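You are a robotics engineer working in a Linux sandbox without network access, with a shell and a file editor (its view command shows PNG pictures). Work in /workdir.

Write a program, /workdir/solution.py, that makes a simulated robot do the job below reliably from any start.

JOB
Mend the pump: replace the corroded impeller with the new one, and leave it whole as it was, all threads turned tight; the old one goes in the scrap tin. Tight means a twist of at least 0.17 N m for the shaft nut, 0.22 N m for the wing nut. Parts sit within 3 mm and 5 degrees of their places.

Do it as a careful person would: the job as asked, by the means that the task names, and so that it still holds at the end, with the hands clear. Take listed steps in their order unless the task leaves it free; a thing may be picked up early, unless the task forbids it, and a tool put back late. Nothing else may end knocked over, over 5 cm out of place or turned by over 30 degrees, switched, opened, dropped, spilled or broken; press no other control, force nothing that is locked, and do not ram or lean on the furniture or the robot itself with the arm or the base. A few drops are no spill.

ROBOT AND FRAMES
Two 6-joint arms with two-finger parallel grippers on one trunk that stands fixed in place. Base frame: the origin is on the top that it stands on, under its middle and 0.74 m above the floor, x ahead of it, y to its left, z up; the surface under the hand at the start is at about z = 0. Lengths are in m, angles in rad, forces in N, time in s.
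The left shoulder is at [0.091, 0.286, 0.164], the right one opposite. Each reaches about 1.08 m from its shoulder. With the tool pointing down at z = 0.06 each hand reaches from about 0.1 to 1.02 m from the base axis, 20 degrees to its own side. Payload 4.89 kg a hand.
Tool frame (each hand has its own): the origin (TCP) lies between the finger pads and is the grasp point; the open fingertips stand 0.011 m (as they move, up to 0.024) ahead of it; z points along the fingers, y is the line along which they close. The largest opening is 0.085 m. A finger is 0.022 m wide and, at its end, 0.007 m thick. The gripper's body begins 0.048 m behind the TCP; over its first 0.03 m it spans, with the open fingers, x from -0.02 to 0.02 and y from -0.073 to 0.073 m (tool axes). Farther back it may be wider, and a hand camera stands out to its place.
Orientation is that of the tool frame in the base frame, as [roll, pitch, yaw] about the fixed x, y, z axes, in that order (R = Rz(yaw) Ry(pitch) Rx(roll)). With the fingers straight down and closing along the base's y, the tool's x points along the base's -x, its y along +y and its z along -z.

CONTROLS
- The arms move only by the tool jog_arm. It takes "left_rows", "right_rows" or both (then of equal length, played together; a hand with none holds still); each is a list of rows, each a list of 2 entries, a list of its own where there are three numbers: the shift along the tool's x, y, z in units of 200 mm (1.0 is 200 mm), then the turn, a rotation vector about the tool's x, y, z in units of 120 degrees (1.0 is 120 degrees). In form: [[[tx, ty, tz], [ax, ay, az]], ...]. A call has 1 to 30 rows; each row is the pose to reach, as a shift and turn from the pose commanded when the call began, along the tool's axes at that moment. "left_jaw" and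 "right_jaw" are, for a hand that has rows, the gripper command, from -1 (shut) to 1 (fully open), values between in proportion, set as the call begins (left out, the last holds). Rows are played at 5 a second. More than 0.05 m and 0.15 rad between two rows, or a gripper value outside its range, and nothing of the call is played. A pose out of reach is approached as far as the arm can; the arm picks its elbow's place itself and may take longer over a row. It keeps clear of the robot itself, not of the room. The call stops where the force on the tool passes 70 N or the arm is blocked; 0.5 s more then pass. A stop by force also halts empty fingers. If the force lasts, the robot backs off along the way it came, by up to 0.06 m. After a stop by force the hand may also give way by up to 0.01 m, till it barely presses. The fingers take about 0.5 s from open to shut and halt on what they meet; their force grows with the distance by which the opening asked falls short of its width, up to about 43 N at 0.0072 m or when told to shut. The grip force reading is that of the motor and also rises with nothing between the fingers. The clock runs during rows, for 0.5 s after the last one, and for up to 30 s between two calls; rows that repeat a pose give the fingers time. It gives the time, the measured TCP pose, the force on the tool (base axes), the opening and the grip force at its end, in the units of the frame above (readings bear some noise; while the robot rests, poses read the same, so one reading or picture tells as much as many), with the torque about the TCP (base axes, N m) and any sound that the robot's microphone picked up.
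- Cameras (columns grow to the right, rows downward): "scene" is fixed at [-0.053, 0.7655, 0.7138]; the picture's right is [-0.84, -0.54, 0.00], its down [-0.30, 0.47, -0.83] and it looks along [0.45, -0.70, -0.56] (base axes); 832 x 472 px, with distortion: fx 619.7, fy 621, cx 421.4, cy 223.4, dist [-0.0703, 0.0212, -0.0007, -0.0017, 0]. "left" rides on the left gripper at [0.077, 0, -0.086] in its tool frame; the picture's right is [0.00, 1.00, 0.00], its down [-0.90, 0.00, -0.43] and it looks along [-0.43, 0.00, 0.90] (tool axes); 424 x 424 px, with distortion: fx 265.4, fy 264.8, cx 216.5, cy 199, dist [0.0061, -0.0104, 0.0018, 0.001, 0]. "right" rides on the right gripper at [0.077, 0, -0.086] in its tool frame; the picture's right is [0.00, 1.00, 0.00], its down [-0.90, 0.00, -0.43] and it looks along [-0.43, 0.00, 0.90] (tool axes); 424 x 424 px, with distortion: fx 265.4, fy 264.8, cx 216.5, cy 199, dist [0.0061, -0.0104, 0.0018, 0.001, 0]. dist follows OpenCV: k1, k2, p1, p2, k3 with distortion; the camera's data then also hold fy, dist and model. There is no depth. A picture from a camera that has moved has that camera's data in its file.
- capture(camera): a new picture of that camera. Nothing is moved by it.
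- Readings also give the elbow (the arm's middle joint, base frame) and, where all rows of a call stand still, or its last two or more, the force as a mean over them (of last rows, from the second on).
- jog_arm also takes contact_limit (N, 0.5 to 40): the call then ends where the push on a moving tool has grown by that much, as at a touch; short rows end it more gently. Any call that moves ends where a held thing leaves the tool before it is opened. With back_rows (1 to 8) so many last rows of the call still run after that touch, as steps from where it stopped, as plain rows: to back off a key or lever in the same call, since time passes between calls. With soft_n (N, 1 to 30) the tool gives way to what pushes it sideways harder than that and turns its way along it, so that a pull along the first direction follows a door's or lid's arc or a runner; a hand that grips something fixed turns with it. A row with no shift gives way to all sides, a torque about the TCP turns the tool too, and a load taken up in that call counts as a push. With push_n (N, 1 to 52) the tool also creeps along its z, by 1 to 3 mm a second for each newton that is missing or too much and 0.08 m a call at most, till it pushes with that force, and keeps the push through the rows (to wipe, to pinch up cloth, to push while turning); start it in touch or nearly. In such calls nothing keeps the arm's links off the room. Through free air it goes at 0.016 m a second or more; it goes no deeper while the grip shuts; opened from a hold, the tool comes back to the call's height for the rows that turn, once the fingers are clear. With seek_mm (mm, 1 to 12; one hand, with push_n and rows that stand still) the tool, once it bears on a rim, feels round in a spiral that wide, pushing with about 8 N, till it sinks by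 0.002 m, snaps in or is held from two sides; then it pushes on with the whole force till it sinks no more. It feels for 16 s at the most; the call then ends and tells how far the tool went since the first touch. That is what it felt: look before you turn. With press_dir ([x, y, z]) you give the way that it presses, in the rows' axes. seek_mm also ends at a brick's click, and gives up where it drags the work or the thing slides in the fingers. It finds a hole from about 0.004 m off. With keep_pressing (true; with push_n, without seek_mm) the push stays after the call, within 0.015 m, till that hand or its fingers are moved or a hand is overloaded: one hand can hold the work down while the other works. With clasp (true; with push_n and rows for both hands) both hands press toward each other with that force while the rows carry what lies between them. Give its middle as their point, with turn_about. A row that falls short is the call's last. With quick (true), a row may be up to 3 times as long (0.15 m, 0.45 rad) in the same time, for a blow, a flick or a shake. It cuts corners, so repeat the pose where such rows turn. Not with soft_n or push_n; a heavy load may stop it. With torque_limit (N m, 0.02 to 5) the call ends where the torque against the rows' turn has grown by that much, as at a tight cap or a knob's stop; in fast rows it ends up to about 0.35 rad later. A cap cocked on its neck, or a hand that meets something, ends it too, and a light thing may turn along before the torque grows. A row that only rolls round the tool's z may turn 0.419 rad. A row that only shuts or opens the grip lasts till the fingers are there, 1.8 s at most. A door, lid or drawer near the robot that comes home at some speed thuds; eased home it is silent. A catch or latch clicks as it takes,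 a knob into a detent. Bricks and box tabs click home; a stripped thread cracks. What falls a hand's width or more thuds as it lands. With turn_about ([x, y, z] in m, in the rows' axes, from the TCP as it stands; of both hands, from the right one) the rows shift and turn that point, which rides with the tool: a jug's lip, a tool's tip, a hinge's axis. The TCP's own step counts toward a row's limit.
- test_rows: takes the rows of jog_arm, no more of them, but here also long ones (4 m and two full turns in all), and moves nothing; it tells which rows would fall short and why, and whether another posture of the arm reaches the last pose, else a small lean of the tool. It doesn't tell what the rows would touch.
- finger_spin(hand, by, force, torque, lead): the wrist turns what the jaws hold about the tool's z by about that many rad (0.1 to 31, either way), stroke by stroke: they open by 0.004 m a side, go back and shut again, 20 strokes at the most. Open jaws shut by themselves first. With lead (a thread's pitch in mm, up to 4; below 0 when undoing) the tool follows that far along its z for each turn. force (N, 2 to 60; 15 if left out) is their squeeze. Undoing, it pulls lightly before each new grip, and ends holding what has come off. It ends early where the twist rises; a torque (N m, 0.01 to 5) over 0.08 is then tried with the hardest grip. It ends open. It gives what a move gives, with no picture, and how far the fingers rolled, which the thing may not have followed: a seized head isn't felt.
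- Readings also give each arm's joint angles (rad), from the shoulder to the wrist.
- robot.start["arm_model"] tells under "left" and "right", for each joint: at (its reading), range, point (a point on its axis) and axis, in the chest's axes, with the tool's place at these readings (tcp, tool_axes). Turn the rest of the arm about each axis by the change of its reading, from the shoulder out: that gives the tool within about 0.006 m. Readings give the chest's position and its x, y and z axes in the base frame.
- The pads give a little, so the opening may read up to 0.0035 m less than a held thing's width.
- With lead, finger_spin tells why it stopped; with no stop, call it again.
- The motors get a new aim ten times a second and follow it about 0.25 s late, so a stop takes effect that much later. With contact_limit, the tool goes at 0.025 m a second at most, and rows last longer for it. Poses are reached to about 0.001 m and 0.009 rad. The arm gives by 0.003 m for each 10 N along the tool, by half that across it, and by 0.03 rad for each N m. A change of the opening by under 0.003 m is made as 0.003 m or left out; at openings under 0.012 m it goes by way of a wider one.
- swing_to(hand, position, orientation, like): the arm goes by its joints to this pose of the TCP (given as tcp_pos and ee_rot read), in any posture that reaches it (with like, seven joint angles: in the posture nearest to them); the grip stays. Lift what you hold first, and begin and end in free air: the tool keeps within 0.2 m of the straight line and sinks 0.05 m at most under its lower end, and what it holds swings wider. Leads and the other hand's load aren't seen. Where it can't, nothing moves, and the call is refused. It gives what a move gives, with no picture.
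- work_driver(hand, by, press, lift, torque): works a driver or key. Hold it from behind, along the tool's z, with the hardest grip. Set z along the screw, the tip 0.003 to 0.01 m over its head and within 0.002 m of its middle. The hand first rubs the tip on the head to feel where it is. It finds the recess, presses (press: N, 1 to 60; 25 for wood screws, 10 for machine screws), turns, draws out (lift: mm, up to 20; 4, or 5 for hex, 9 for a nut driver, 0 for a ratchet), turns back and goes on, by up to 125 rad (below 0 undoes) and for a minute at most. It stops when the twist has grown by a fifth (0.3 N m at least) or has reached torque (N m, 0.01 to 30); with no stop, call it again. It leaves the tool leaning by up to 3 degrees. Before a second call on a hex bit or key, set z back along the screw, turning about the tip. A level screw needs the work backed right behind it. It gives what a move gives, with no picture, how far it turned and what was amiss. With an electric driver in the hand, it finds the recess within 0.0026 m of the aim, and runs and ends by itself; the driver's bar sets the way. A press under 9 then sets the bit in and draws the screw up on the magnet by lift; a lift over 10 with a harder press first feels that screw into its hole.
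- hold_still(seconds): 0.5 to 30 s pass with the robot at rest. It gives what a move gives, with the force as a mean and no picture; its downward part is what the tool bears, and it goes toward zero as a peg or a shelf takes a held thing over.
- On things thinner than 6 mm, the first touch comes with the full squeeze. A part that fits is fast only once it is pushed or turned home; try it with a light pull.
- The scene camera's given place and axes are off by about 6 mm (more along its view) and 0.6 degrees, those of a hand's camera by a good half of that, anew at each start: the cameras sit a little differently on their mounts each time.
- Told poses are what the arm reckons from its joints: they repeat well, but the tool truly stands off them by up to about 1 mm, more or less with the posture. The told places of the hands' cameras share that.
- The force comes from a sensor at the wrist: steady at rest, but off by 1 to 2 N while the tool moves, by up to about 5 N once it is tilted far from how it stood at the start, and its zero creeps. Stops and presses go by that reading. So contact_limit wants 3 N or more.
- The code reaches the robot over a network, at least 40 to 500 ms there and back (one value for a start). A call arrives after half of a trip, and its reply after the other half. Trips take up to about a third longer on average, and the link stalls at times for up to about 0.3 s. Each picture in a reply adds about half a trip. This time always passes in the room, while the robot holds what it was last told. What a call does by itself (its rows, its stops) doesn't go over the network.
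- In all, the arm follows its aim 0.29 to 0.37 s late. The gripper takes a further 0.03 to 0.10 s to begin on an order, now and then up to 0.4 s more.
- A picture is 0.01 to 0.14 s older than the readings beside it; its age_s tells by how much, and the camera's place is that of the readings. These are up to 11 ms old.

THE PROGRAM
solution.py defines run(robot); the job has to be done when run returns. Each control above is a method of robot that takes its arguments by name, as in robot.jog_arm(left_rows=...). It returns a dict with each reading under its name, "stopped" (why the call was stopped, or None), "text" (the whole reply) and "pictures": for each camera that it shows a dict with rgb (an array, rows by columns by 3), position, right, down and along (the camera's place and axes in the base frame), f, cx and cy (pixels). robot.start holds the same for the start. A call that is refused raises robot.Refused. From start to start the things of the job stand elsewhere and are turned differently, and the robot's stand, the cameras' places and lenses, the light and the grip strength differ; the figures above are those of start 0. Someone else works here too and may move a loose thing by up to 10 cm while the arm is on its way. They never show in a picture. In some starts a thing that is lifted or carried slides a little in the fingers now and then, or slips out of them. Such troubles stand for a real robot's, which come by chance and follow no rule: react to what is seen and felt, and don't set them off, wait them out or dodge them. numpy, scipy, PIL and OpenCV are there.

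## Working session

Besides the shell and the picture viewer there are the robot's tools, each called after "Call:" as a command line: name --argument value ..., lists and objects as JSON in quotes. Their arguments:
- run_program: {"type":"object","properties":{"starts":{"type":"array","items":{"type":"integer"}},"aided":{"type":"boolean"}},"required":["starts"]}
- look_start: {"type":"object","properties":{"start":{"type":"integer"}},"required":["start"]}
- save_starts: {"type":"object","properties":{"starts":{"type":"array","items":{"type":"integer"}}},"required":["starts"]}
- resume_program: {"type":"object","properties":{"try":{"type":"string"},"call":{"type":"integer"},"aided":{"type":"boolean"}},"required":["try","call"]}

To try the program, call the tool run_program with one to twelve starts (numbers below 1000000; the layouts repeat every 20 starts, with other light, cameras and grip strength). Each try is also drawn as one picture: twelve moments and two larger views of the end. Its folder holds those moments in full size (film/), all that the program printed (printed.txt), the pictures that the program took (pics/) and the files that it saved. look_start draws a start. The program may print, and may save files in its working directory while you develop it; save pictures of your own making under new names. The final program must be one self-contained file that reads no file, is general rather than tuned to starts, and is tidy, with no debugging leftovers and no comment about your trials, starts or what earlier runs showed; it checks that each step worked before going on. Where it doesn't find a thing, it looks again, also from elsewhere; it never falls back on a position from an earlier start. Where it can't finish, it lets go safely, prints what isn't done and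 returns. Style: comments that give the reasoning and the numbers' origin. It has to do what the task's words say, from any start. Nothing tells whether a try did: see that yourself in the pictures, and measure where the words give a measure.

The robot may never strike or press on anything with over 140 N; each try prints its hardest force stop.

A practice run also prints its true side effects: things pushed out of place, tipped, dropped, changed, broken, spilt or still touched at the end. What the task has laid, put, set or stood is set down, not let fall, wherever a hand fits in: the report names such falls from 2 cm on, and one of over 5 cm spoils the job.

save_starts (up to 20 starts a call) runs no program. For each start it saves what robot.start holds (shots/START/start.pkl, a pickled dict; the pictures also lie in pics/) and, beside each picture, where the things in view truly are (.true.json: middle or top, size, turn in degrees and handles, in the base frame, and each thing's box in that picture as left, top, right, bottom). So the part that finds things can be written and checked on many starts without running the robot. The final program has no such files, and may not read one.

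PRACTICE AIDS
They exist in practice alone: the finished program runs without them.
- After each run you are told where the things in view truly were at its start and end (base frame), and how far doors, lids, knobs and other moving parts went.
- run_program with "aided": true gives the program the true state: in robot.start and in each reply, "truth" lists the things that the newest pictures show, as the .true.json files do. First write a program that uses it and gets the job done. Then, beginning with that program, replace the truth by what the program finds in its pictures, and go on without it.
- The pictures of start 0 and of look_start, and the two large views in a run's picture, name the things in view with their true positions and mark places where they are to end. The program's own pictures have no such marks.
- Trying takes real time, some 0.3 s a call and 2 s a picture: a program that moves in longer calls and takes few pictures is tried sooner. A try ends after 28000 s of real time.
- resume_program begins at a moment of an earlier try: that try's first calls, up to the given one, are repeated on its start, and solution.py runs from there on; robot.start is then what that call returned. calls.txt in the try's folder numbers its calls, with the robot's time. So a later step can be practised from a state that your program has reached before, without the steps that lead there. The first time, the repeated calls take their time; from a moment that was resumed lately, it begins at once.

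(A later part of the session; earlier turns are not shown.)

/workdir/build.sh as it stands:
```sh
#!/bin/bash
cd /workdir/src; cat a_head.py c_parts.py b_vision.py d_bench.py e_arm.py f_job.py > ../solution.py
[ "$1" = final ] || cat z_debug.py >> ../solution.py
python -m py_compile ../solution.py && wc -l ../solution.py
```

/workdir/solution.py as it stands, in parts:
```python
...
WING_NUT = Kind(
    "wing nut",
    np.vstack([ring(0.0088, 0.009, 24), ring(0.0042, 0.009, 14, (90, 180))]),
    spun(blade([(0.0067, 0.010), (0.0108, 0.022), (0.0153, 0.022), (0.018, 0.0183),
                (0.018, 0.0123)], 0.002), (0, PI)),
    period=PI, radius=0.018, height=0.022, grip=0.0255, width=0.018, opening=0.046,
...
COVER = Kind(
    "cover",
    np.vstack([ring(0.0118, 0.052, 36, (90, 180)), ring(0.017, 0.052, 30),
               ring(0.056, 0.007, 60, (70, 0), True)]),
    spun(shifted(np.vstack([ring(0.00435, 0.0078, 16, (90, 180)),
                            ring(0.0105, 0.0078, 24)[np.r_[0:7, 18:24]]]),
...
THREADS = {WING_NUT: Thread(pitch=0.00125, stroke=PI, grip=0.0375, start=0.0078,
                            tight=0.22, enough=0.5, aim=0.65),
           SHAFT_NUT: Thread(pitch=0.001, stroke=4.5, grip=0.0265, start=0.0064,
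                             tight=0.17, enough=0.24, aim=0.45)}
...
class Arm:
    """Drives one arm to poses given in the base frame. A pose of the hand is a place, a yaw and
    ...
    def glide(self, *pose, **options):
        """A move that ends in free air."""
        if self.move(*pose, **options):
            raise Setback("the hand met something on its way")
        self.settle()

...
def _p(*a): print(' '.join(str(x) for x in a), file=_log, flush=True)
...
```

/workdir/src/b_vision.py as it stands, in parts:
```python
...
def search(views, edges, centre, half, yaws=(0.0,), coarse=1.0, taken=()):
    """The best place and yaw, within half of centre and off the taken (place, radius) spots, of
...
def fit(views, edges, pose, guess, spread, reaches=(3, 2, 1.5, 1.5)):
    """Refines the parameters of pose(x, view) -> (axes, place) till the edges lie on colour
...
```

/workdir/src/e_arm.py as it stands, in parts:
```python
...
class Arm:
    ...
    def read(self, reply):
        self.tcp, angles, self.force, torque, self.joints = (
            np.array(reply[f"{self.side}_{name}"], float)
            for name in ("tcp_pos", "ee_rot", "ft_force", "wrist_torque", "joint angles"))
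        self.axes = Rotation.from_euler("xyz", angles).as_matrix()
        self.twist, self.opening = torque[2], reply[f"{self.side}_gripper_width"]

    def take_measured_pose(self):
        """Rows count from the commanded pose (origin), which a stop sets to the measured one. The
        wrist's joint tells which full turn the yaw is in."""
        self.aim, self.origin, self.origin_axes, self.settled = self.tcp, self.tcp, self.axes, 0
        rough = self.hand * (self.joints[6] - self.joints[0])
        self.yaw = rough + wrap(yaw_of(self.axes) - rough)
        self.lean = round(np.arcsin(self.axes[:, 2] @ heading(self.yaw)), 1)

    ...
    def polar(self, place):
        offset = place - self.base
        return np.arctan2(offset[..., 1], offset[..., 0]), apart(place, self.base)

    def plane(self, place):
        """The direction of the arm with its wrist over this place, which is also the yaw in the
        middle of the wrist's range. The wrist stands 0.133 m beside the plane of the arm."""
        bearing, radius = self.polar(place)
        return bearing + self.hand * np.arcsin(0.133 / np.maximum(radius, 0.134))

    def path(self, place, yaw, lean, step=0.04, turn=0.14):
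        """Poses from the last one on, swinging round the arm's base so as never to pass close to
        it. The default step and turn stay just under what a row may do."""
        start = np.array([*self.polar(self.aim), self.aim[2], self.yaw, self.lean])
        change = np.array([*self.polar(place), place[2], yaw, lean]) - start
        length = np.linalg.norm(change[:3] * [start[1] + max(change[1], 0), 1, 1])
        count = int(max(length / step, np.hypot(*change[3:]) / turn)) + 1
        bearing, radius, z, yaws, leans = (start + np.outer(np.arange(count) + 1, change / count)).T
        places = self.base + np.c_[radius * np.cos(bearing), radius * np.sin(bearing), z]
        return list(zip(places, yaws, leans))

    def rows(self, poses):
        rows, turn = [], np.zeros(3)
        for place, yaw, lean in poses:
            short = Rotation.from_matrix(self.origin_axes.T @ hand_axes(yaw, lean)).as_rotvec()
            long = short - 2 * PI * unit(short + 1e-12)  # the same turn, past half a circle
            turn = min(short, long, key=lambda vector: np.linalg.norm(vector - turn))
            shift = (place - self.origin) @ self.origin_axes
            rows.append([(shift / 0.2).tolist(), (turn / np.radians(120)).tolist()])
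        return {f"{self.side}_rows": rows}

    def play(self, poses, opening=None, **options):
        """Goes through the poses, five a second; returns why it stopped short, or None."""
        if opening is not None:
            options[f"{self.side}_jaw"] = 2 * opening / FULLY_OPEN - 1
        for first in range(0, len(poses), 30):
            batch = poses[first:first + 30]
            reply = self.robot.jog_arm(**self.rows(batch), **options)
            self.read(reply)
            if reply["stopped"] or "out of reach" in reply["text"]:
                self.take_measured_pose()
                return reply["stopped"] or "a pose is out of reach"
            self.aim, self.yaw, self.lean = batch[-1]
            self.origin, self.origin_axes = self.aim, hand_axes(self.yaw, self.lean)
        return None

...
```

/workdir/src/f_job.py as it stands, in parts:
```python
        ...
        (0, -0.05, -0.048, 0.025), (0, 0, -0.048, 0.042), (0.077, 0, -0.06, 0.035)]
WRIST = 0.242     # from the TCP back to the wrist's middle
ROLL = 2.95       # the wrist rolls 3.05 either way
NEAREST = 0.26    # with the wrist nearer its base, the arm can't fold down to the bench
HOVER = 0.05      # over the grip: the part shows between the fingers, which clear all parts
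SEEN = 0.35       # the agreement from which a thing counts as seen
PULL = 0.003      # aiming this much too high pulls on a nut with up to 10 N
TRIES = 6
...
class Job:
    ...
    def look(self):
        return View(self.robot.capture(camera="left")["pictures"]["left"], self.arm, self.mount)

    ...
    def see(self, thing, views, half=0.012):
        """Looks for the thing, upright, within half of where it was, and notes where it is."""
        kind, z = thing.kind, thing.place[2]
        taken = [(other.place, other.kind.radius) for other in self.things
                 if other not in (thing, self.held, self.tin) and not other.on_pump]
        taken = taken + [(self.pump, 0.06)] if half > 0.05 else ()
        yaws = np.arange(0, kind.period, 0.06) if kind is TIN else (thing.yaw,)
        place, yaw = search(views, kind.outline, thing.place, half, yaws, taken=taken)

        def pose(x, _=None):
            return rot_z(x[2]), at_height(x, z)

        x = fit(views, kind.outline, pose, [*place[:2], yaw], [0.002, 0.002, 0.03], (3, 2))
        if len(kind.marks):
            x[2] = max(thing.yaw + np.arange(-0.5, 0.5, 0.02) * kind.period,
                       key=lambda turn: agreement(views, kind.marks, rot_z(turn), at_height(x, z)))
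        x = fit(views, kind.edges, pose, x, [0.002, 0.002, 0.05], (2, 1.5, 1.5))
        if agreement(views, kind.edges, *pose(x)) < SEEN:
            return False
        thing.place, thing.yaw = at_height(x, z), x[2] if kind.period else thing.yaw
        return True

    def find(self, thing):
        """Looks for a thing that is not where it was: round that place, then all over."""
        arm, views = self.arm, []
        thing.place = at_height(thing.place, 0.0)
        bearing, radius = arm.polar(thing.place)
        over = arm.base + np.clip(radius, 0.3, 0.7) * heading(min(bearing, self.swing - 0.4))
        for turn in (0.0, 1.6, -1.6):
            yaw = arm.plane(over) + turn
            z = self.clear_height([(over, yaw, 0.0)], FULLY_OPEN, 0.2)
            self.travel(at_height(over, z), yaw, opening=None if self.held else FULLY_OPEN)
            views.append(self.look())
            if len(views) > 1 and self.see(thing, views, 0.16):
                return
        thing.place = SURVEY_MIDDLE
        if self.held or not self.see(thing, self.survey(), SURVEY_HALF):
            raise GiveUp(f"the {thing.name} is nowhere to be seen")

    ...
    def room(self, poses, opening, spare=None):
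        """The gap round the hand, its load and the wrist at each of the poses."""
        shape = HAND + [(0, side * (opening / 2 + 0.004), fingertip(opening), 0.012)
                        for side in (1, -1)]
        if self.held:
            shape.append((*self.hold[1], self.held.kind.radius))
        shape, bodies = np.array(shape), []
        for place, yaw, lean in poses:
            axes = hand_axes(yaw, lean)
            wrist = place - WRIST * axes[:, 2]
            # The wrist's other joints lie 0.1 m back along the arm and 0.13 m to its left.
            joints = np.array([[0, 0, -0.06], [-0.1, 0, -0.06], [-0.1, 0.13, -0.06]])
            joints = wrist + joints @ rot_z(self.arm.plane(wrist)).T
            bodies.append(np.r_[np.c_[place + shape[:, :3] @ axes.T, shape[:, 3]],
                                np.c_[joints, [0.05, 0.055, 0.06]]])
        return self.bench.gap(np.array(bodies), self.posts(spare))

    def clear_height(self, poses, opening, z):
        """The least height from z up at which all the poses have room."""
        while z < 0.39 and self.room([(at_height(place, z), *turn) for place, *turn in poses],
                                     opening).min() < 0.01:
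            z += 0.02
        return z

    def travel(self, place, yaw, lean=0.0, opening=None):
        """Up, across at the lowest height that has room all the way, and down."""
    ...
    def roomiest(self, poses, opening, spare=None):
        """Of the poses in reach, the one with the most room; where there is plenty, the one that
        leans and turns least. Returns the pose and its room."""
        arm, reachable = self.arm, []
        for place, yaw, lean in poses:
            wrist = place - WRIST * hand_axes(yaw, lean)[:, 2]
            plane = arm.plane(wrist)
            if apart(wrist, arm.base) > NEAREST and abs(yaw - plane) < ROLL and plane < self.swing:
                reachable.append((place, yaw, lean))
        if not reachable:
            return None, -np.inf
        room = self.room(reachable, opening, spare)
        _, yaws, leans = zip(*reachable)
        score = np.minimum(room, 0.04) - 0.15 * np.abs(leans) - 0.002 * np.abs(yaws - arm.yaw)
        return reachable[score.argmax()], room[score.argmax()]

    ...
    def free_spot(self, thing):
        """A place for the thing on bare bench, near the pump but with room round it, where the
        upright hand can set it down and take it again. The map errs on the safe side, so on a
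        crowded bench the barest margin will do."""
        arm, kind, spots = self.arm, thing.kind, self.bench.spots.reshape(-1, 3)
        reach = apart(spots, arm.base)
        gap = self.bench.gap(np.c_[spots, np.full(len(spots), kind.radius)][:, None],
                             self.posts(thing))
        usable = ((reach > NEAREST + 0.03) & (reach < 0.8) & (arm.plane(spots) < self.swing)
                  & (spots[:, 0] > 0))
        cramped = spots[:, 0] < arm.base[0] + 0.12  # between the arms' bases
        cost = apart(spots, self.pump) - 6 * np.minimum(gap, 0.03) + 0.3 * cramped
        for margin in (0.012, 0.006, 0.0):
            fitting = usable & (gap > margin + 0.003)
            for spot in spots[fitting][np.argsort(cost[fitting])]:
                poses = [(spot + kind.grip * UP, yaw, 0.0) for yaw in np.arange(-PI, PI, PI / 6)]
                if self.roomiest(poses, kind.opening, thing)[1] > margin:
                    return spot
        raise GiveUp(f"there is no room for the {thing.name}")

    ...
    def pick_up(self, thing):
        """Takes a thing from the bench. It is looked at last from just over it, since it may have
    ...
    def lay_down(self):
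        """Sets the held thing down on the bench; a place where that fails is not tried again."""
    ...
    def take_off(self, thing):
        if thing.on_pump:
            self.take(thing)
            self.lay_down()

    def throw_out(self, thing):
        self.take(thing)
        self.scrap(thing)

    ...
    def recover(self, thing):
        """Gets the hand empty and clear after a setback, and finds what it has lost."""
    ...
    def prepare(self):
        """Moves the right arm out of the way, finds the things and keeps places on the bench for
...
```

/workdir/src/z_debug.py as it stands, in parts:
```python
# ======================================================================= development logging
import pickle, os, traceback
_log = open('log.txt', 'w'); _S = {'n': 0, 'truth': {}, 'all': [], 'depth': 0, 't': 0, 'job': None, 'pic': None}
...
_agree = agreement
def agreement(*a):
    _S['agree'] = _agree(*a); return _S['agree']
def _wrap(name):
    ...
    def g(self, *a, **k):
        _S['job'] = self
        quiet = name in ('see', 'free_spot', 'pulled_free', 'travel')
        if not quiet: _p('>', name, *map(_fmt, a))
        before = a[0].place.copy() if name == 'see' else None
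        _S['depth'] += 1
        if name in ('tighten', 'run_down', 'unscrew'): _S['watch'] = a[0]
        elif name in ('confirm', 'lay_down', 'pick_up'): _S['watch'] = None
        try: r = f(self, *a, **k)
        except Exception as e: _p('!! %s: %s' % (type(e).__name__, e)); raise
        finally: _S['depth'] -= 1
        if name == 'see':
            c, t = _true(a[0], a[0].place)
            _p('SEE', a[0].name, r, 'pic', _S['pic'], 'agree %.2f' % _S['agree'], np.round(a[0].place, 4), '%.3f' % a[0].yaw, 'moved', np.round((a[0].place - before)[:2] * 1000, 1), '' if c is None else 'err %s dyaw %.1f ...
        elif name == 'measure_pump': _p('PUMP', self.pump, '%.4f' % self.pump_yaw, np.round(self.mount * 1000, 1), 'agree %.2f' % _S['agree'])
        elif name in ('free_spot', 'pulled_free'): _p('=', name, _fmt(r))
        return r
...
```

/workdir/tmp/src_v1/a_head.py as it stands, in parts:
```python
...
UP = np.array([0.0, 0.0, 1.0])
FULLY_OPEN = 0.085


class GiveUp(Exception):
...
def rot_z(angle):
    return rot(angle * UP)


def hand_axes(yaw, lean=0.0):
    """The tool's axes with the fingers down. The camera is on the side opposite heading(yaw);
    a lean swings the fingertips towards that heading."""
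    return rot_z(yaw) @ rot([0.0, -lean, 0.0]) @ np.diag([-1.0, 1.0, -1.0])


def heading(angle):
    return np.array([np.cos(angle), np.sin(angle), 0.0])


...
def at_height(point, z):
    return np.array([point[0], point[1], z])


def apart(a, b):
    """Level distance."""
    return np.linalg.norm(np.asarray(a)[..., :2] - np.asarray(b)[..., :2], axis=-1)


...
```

View /workdir/tmp/m1.png

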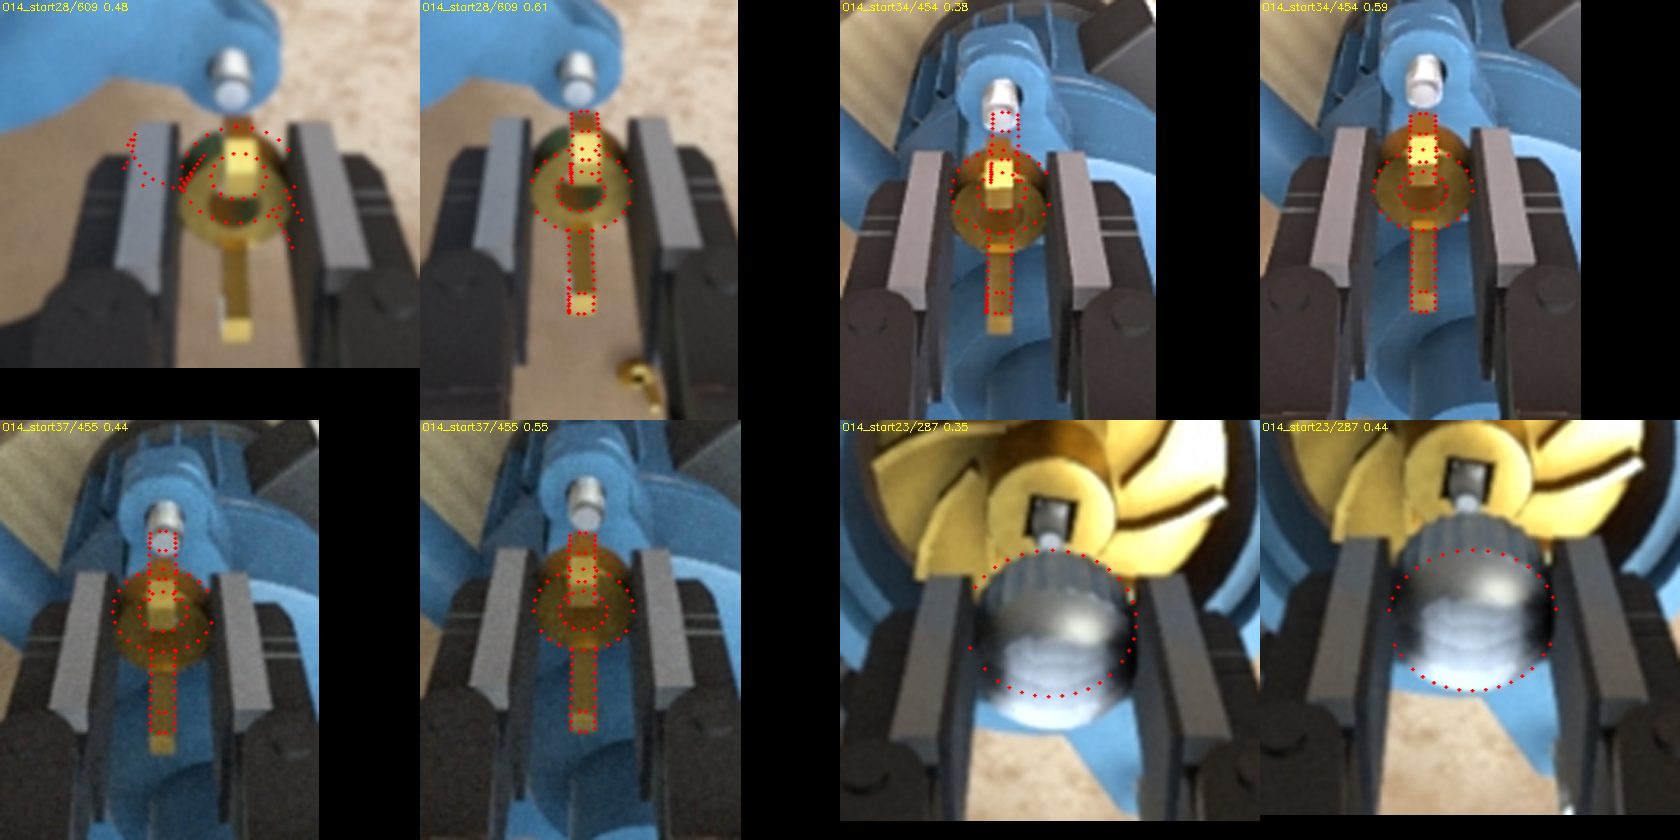

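```bash
cd /workdir && python - <<'EOF'
p='src/e_arm.py'; s=open(p).read()
old=s[s.index("    def path(self"):s.index("    def rows(self")]
new='''    def path(self, place, yaw, lean, step=0.04, turn=0.14):
        """Poses from the last one on. The wrist swings round the arm's base, so that it never
        passes close to it, nor is the arm turned further than at either end. The default step
        and turn stay just under what a row may do."""
        start, end = (np.array([*self.polar(wrist_of(*pose)), pose[0][2], *pose[1:]])
                      for pose in ((self.aim, self.yaw, self.lean), (place, yaw, lean)))
        change = end - start
        length = np.linalg.norm(change[:3] * [max(start[1], end[1]), 1, 1])
        length += WRIST * np.hypot(change[3] * max(abs(lean), abs(self.lean)), change[4])
        count = int(max(length / step, np.hypot(*change[3:]) / turn)) + 1
        return [(self.base + radius * heading(bearing) + WRIST * np.sin(lean) * heading(yaw)
                 + z * UP, yaw, lean)
                for bearing, radius, z, yaw, lean in np.linspace(start, end, count + 1)[1:]]

'''
s=s.replace(old,new)
s=s.replace('''options[f"{self.side}_jaw"] = 2 * opening / FULLY_OPEN - 1''','''options[f"{self.side}_jaw"] = min(2 * opening / FULLY_OPEN - 1, 1.0)''')
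s=s.replace('''        self.lean = round(np.arcsin(self.axes[:, 2] @ heading(self.yaw)), 1)''','''        lean = np.arcsin(self.axes[:, 2] @ heading(self.yaw))
        self.lean = lean if abs(lean) > 0.03 else 0.0''')
open(p,'w').write(s)
p='src/a_head.py'; s=open(p).read()
s=s.replace('''FULLY_OPEN = 0.085
''','''FULLY_OPEN = 0.085
WRIST = 0.242  # from the TCP back to the wrist's middle
''')
s=s.replace('''def heading(angle):''','''def wrist_of(place, yaw, lean):
    return place - WRIST * hand_axes(yaw, lean)[:, 2]


def heading(angle):''')
open(p,'w').write(s)
p='src/f_job.py'; s=open(p).read()
s=s.replace("WRIST = 0.242     # from the TCP back to the wrist's middle\n","")
s=s.replace("            wrist = place - WRIST * axes[:, 2]\n","            wrist = wrist_of(place, yaw, lean)\n")
s=s.replace("            wrist = place - WRIST * hand_axes(yaw, lean)[:, 2]\n","            wrist = wrist_of(place, yaw, lean)\n")
old=s[s.index("        place, yaw = search(views, kind.outline, thing.place, half, yaws, taken=taken)"):s.index("    def find(self")]
new='''        best = search(views, kind.outline, thing.place, half, yaws, taken=taken)

        def pose(x, _=None):
            return rot_z(x[2]), at_height(x, z)

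        def refine(place, yaw):
            x = fit(views, kind.outline, pose, [*place[:2], yaw], [0.002, 0.002, 0.03], (3, 2))
            if len(kind.marks):
                x[2] = max(thing.yaw + np.arange(-0.5, 0.5, 0.02) * kind.period,
                           key=lambda turn: agreement(views, kind.marks, *pose([*x[:2], turn])))
            x = fit(views, kind.edges, pose, x, [0.002, 0.002, 0.05], (2, 1.5, 1.5))
            return agreement(views, kind.edges, *pose(x)), *x

        # A search by the outline alone may take the rim of a foot for that of a top.
        score, *x = max(refine(*best), refine(thing.place, thing.yaw))
        if score < (SEEN if half > 0.006 else STILL_THERE):
            return False
        thing.place, thing.yaw = at_height(x, z), x[2] if kind.period else thing.yaw
        return True

'''
s=s.replace(old,new)
s=s.replace('''SEEN = 0.35       # the agreement from which a thing counts as seen
''','''SEEN = 0.35       # the agreement from which a thing counts as seen,
STILL_THERE = 0.2  # and that which will do just where it is expected
''')
old=s[s.index("        cramped = spots[:, 0]"):s.index("        for margin in (0.012")]
new='''        cramped = spots[:, 0] < arm.base[0] + 0.12  # between the arms' bases
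        # Room to spare, also up to the limits of reach, lets it be taken even if someone moves it.
        spare = np.min([gap, reach - NEAREST, (self.swing - arm.plane(spots)) * reach + 0.04], 0)
        cost = apart(spots, self.pump) - 4 * np.minimum(spare, 0.08) + 0.3 * cramped
'''
s=s.replace(old,new)
open(p,'w').write(s)
p='src/z_debug.py'; s=open(p).read()
s=s.replace("""    _S['agree'] = _agree(*a); return _S['agree']""","""    r = _agree(*a)
    if sys._getframe(1).f_code.co_name in ('refine', 'measure_pump'): _S['agree'] = max(r, _S.get('agree', 0))
    return r""").replace("import pickle, os, traceback","import pickle, os, traceback, sys")
s=s.replace("""        before = a[0].place.copy() if name == 'see' else None""","""        before = a[0].place.copy() if name == 'see' else None
        if name == 'see': _S['agree'] = 0""")
open(p,'w').write(s)
EOF
./build.sh && time python dev/maps.py
```

```text
1302 ../solution.py
real	1m19.634s
user	1m16.095s
sys	0m1.552s
```

View /workdir/tmp/m1.png

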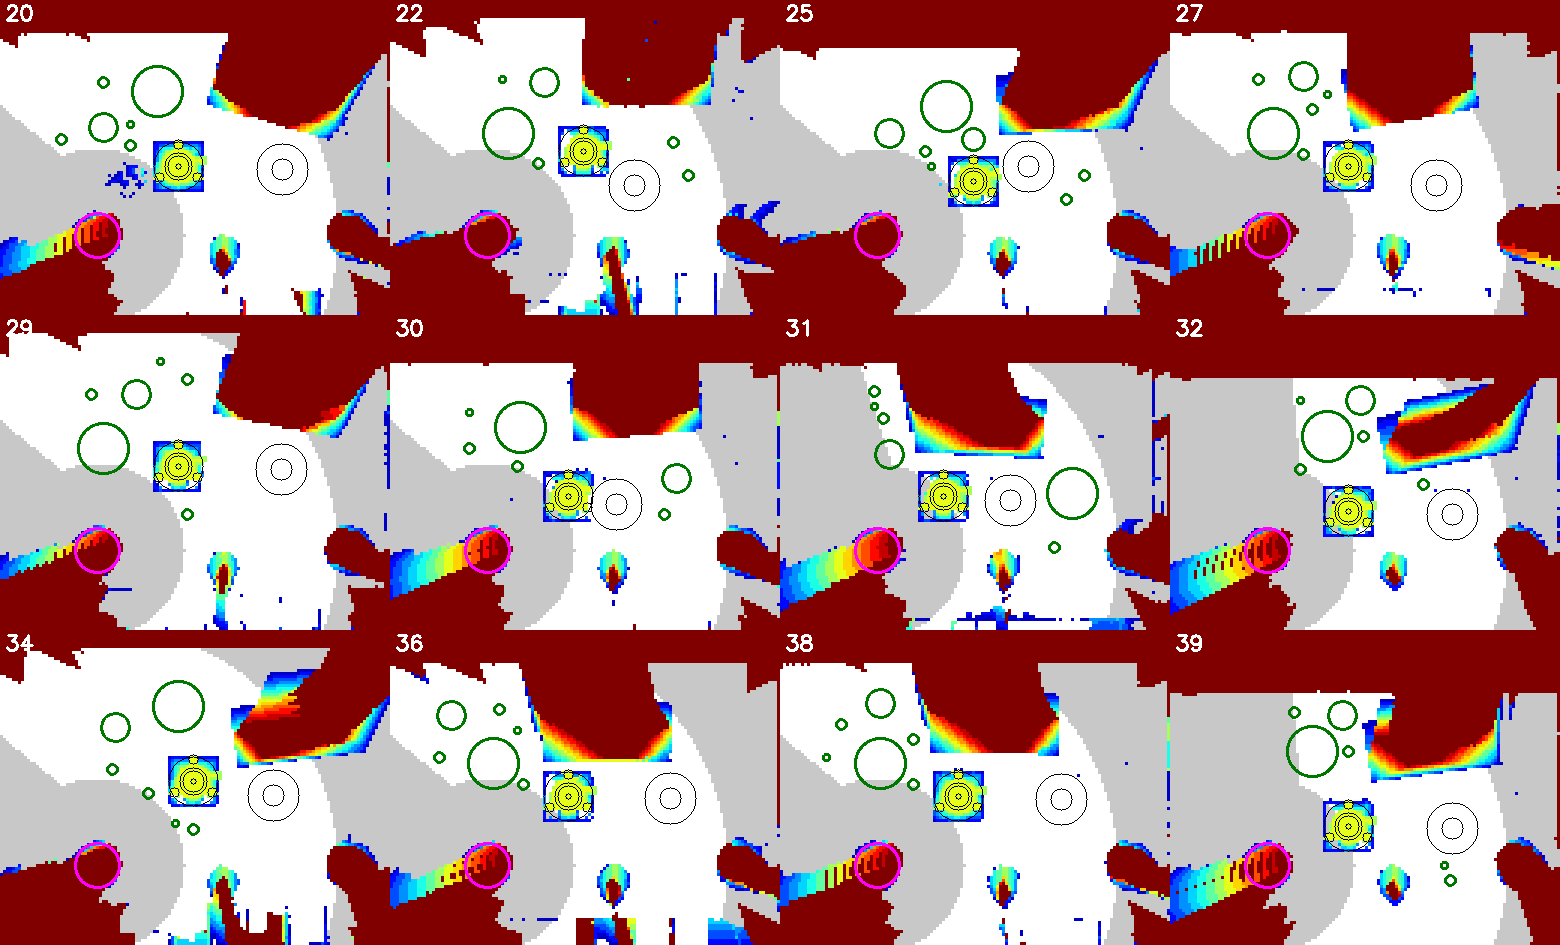

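```bash
cd /workdir && python - <<'EOF'
p='src/f_job.py'; s=open(p).read()
old=s[s.index("        # Room to spare"):s.index("        for margin in (0.012")]
new='''        # Room to spare, also up to the limits of reach, lets it be taken even if someone moves it.
        # The nuts need it most: the larger parts keep the hand's room free by their own size.
        spare = np.min([gap, reach - NEAREST, (self.swing - arm.plane(spots)) * reach + 0.04], 0)
        wanted = 0.1 if kind in THREADS else 0.03
        cost = apart(spots, self.pump) - 8 * np.minimum(spare, wanted) + 0.3 * cramped
'''
s=s.replace(old,new); open(p,'w').write(s)
EOF
./build.sh && python dev/maps.py
cat > dev/x_drop.py <<'EOF'

# ---- experiment: let parts fall at random moments of their carries, and record how they land
class Dropped(Exception): pass
_D = {'left': None}
_play = Arm.play
def play(self, poses, opening=None, **options):
    job = _S['job']
    if _D['left'] is not None and job and job.held and self.side == 'left' and opening is None and self.tcp[2] > 0.05:
        if _D['left'] < len(poses):
            k = _D['left']; _D['left'] = None
            if k: _play(self, poses[:k], **options)
            _D['at'] = self.tcp.copy(); kind = job.held.kind
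            _play(self, (poses[k:k + 3] if poses[k][0][2] >= self.aim[2] - 0.001 else [(self.aim, self.yaw, self.lean)]), min(kind.width + 0.025, 0.085))
            raise Dropped
        _D['left'] -= len(poses)
    return _play(self, poses, opening, **options)
Arm.play = play
def after(job, thing):
    arm = job.arm; job.held = None; at = _D['at']
    arm.glide(at_height(arm.aim, max(arm.aim[2], 0.3)), opening=FULLY_OPEN)
    c = None; pics = []
    def looks(p, z):
        bearing, radius = arm.polar(p); over = arm.base + np.clip(radius, 0.3, 0.7) * heading(min(bearing, job.swing - 0.4))
        for turn in (0.0, 1.6, -1.6):
            yaw = arm.plane(over) + turn
            job.travel(at_height(over, job.clear_height([(over, yaw, 0.0)], FULLY_OPEN, z)), yaw, opening=FULLY_OPEN)
            job.look(); pics.append(_S['pic'])
            for t in _S['all']:
                if t['name'].replace('pump ', '') == thing.name.rstrip(' 123') and all(apart(t['centre'], o.place) > 0.012 or abs(t['centre'][2] - o.place[2]) > 0.03 for o in job.things if o is not thing and o.kind is thing.kind and o.name[:4] == thing.name[:4]): found[:] = [t]
    found = []
    looks(at, 0.3)
    if found: looks(np.array(found[0]['centre']), 0.18)
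    t = found[0] if found else None
    _p('DROP', thing.name, 'from', np.round(at, 3), 'rel', np.round(at - job.pump, 3)[:2], 'pics', pics, t and (t['centre'], 'tilt', t.get('tilt'), 'yaw', t['yaw'], t.get('foot_top_z')))
    if not t: thing.place = np.array([5.0, 5, 0]); return False
    c = np.array(t['centre'], float)
    if thing.kind is COVER: c = c - 0.014 * heading(np.radians(t['yaw'] + 90))
    ok = t.get('tilt', 0) < 3 and abs(t['foot_top_z'][0]) < 0.002
    thing.place = at_height(c, 0.0 if ok else t['foot_top_z'][0]); thing.yaw = np.radians(t['yaw']); thing.berth = None
    return ok
def mend(job):
    parts, old, new = job.prepare(); rng = np.random.default_rng(int(job.arm.eye[0] * 1e7) + int(job.pump[0] * 1e6))
    new.seat, new.seat_yaw = old.seat, old.seat_yaw
    good = []
    for thing in parts + [old]:
        _D['left'] = int(rng.integers(0, 32)) if thing.kind in THREADS or thing is old else None
        try:
            job.throw_out(thing) if thing is old else job.take_off(thing)
            good.append(thing)
        except Dropped:
            if after(job, thing): good.append(thing)
            elif thing.kind is not WING_NUT and thing.place[2] > 0.1: break
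        except (Setback, GiveUp) as e: _D['left'] = None; job.recover(thing)
        _D['left'] = None
    for thing in [new] + [t for t in good[::-1] if t is not old]:
        for _ in range(2):
            _D['left'] = int(rng.integers(3, 34))
            try:
                job.pick_up(thing); job.travel(thing.seat + (thing.kind.grip + thing.kind.entry + 0.025) * UP, job.arm.plane(thing.seat)); job.lay_down()
            except Dropped:
                if not after(job, thing): break
            except (Setback, GiveUp) as e:
                _D['left'] = None
                try: job.recover(thing)
                except (Setback, GiveUp): pass
                break
    _D['left'] = None
Job.mend = mend
EOF
cat dev/x_drop.py >> solution.py; python -m py_compile solution.py
```

```text
1304 ../solution.py
```

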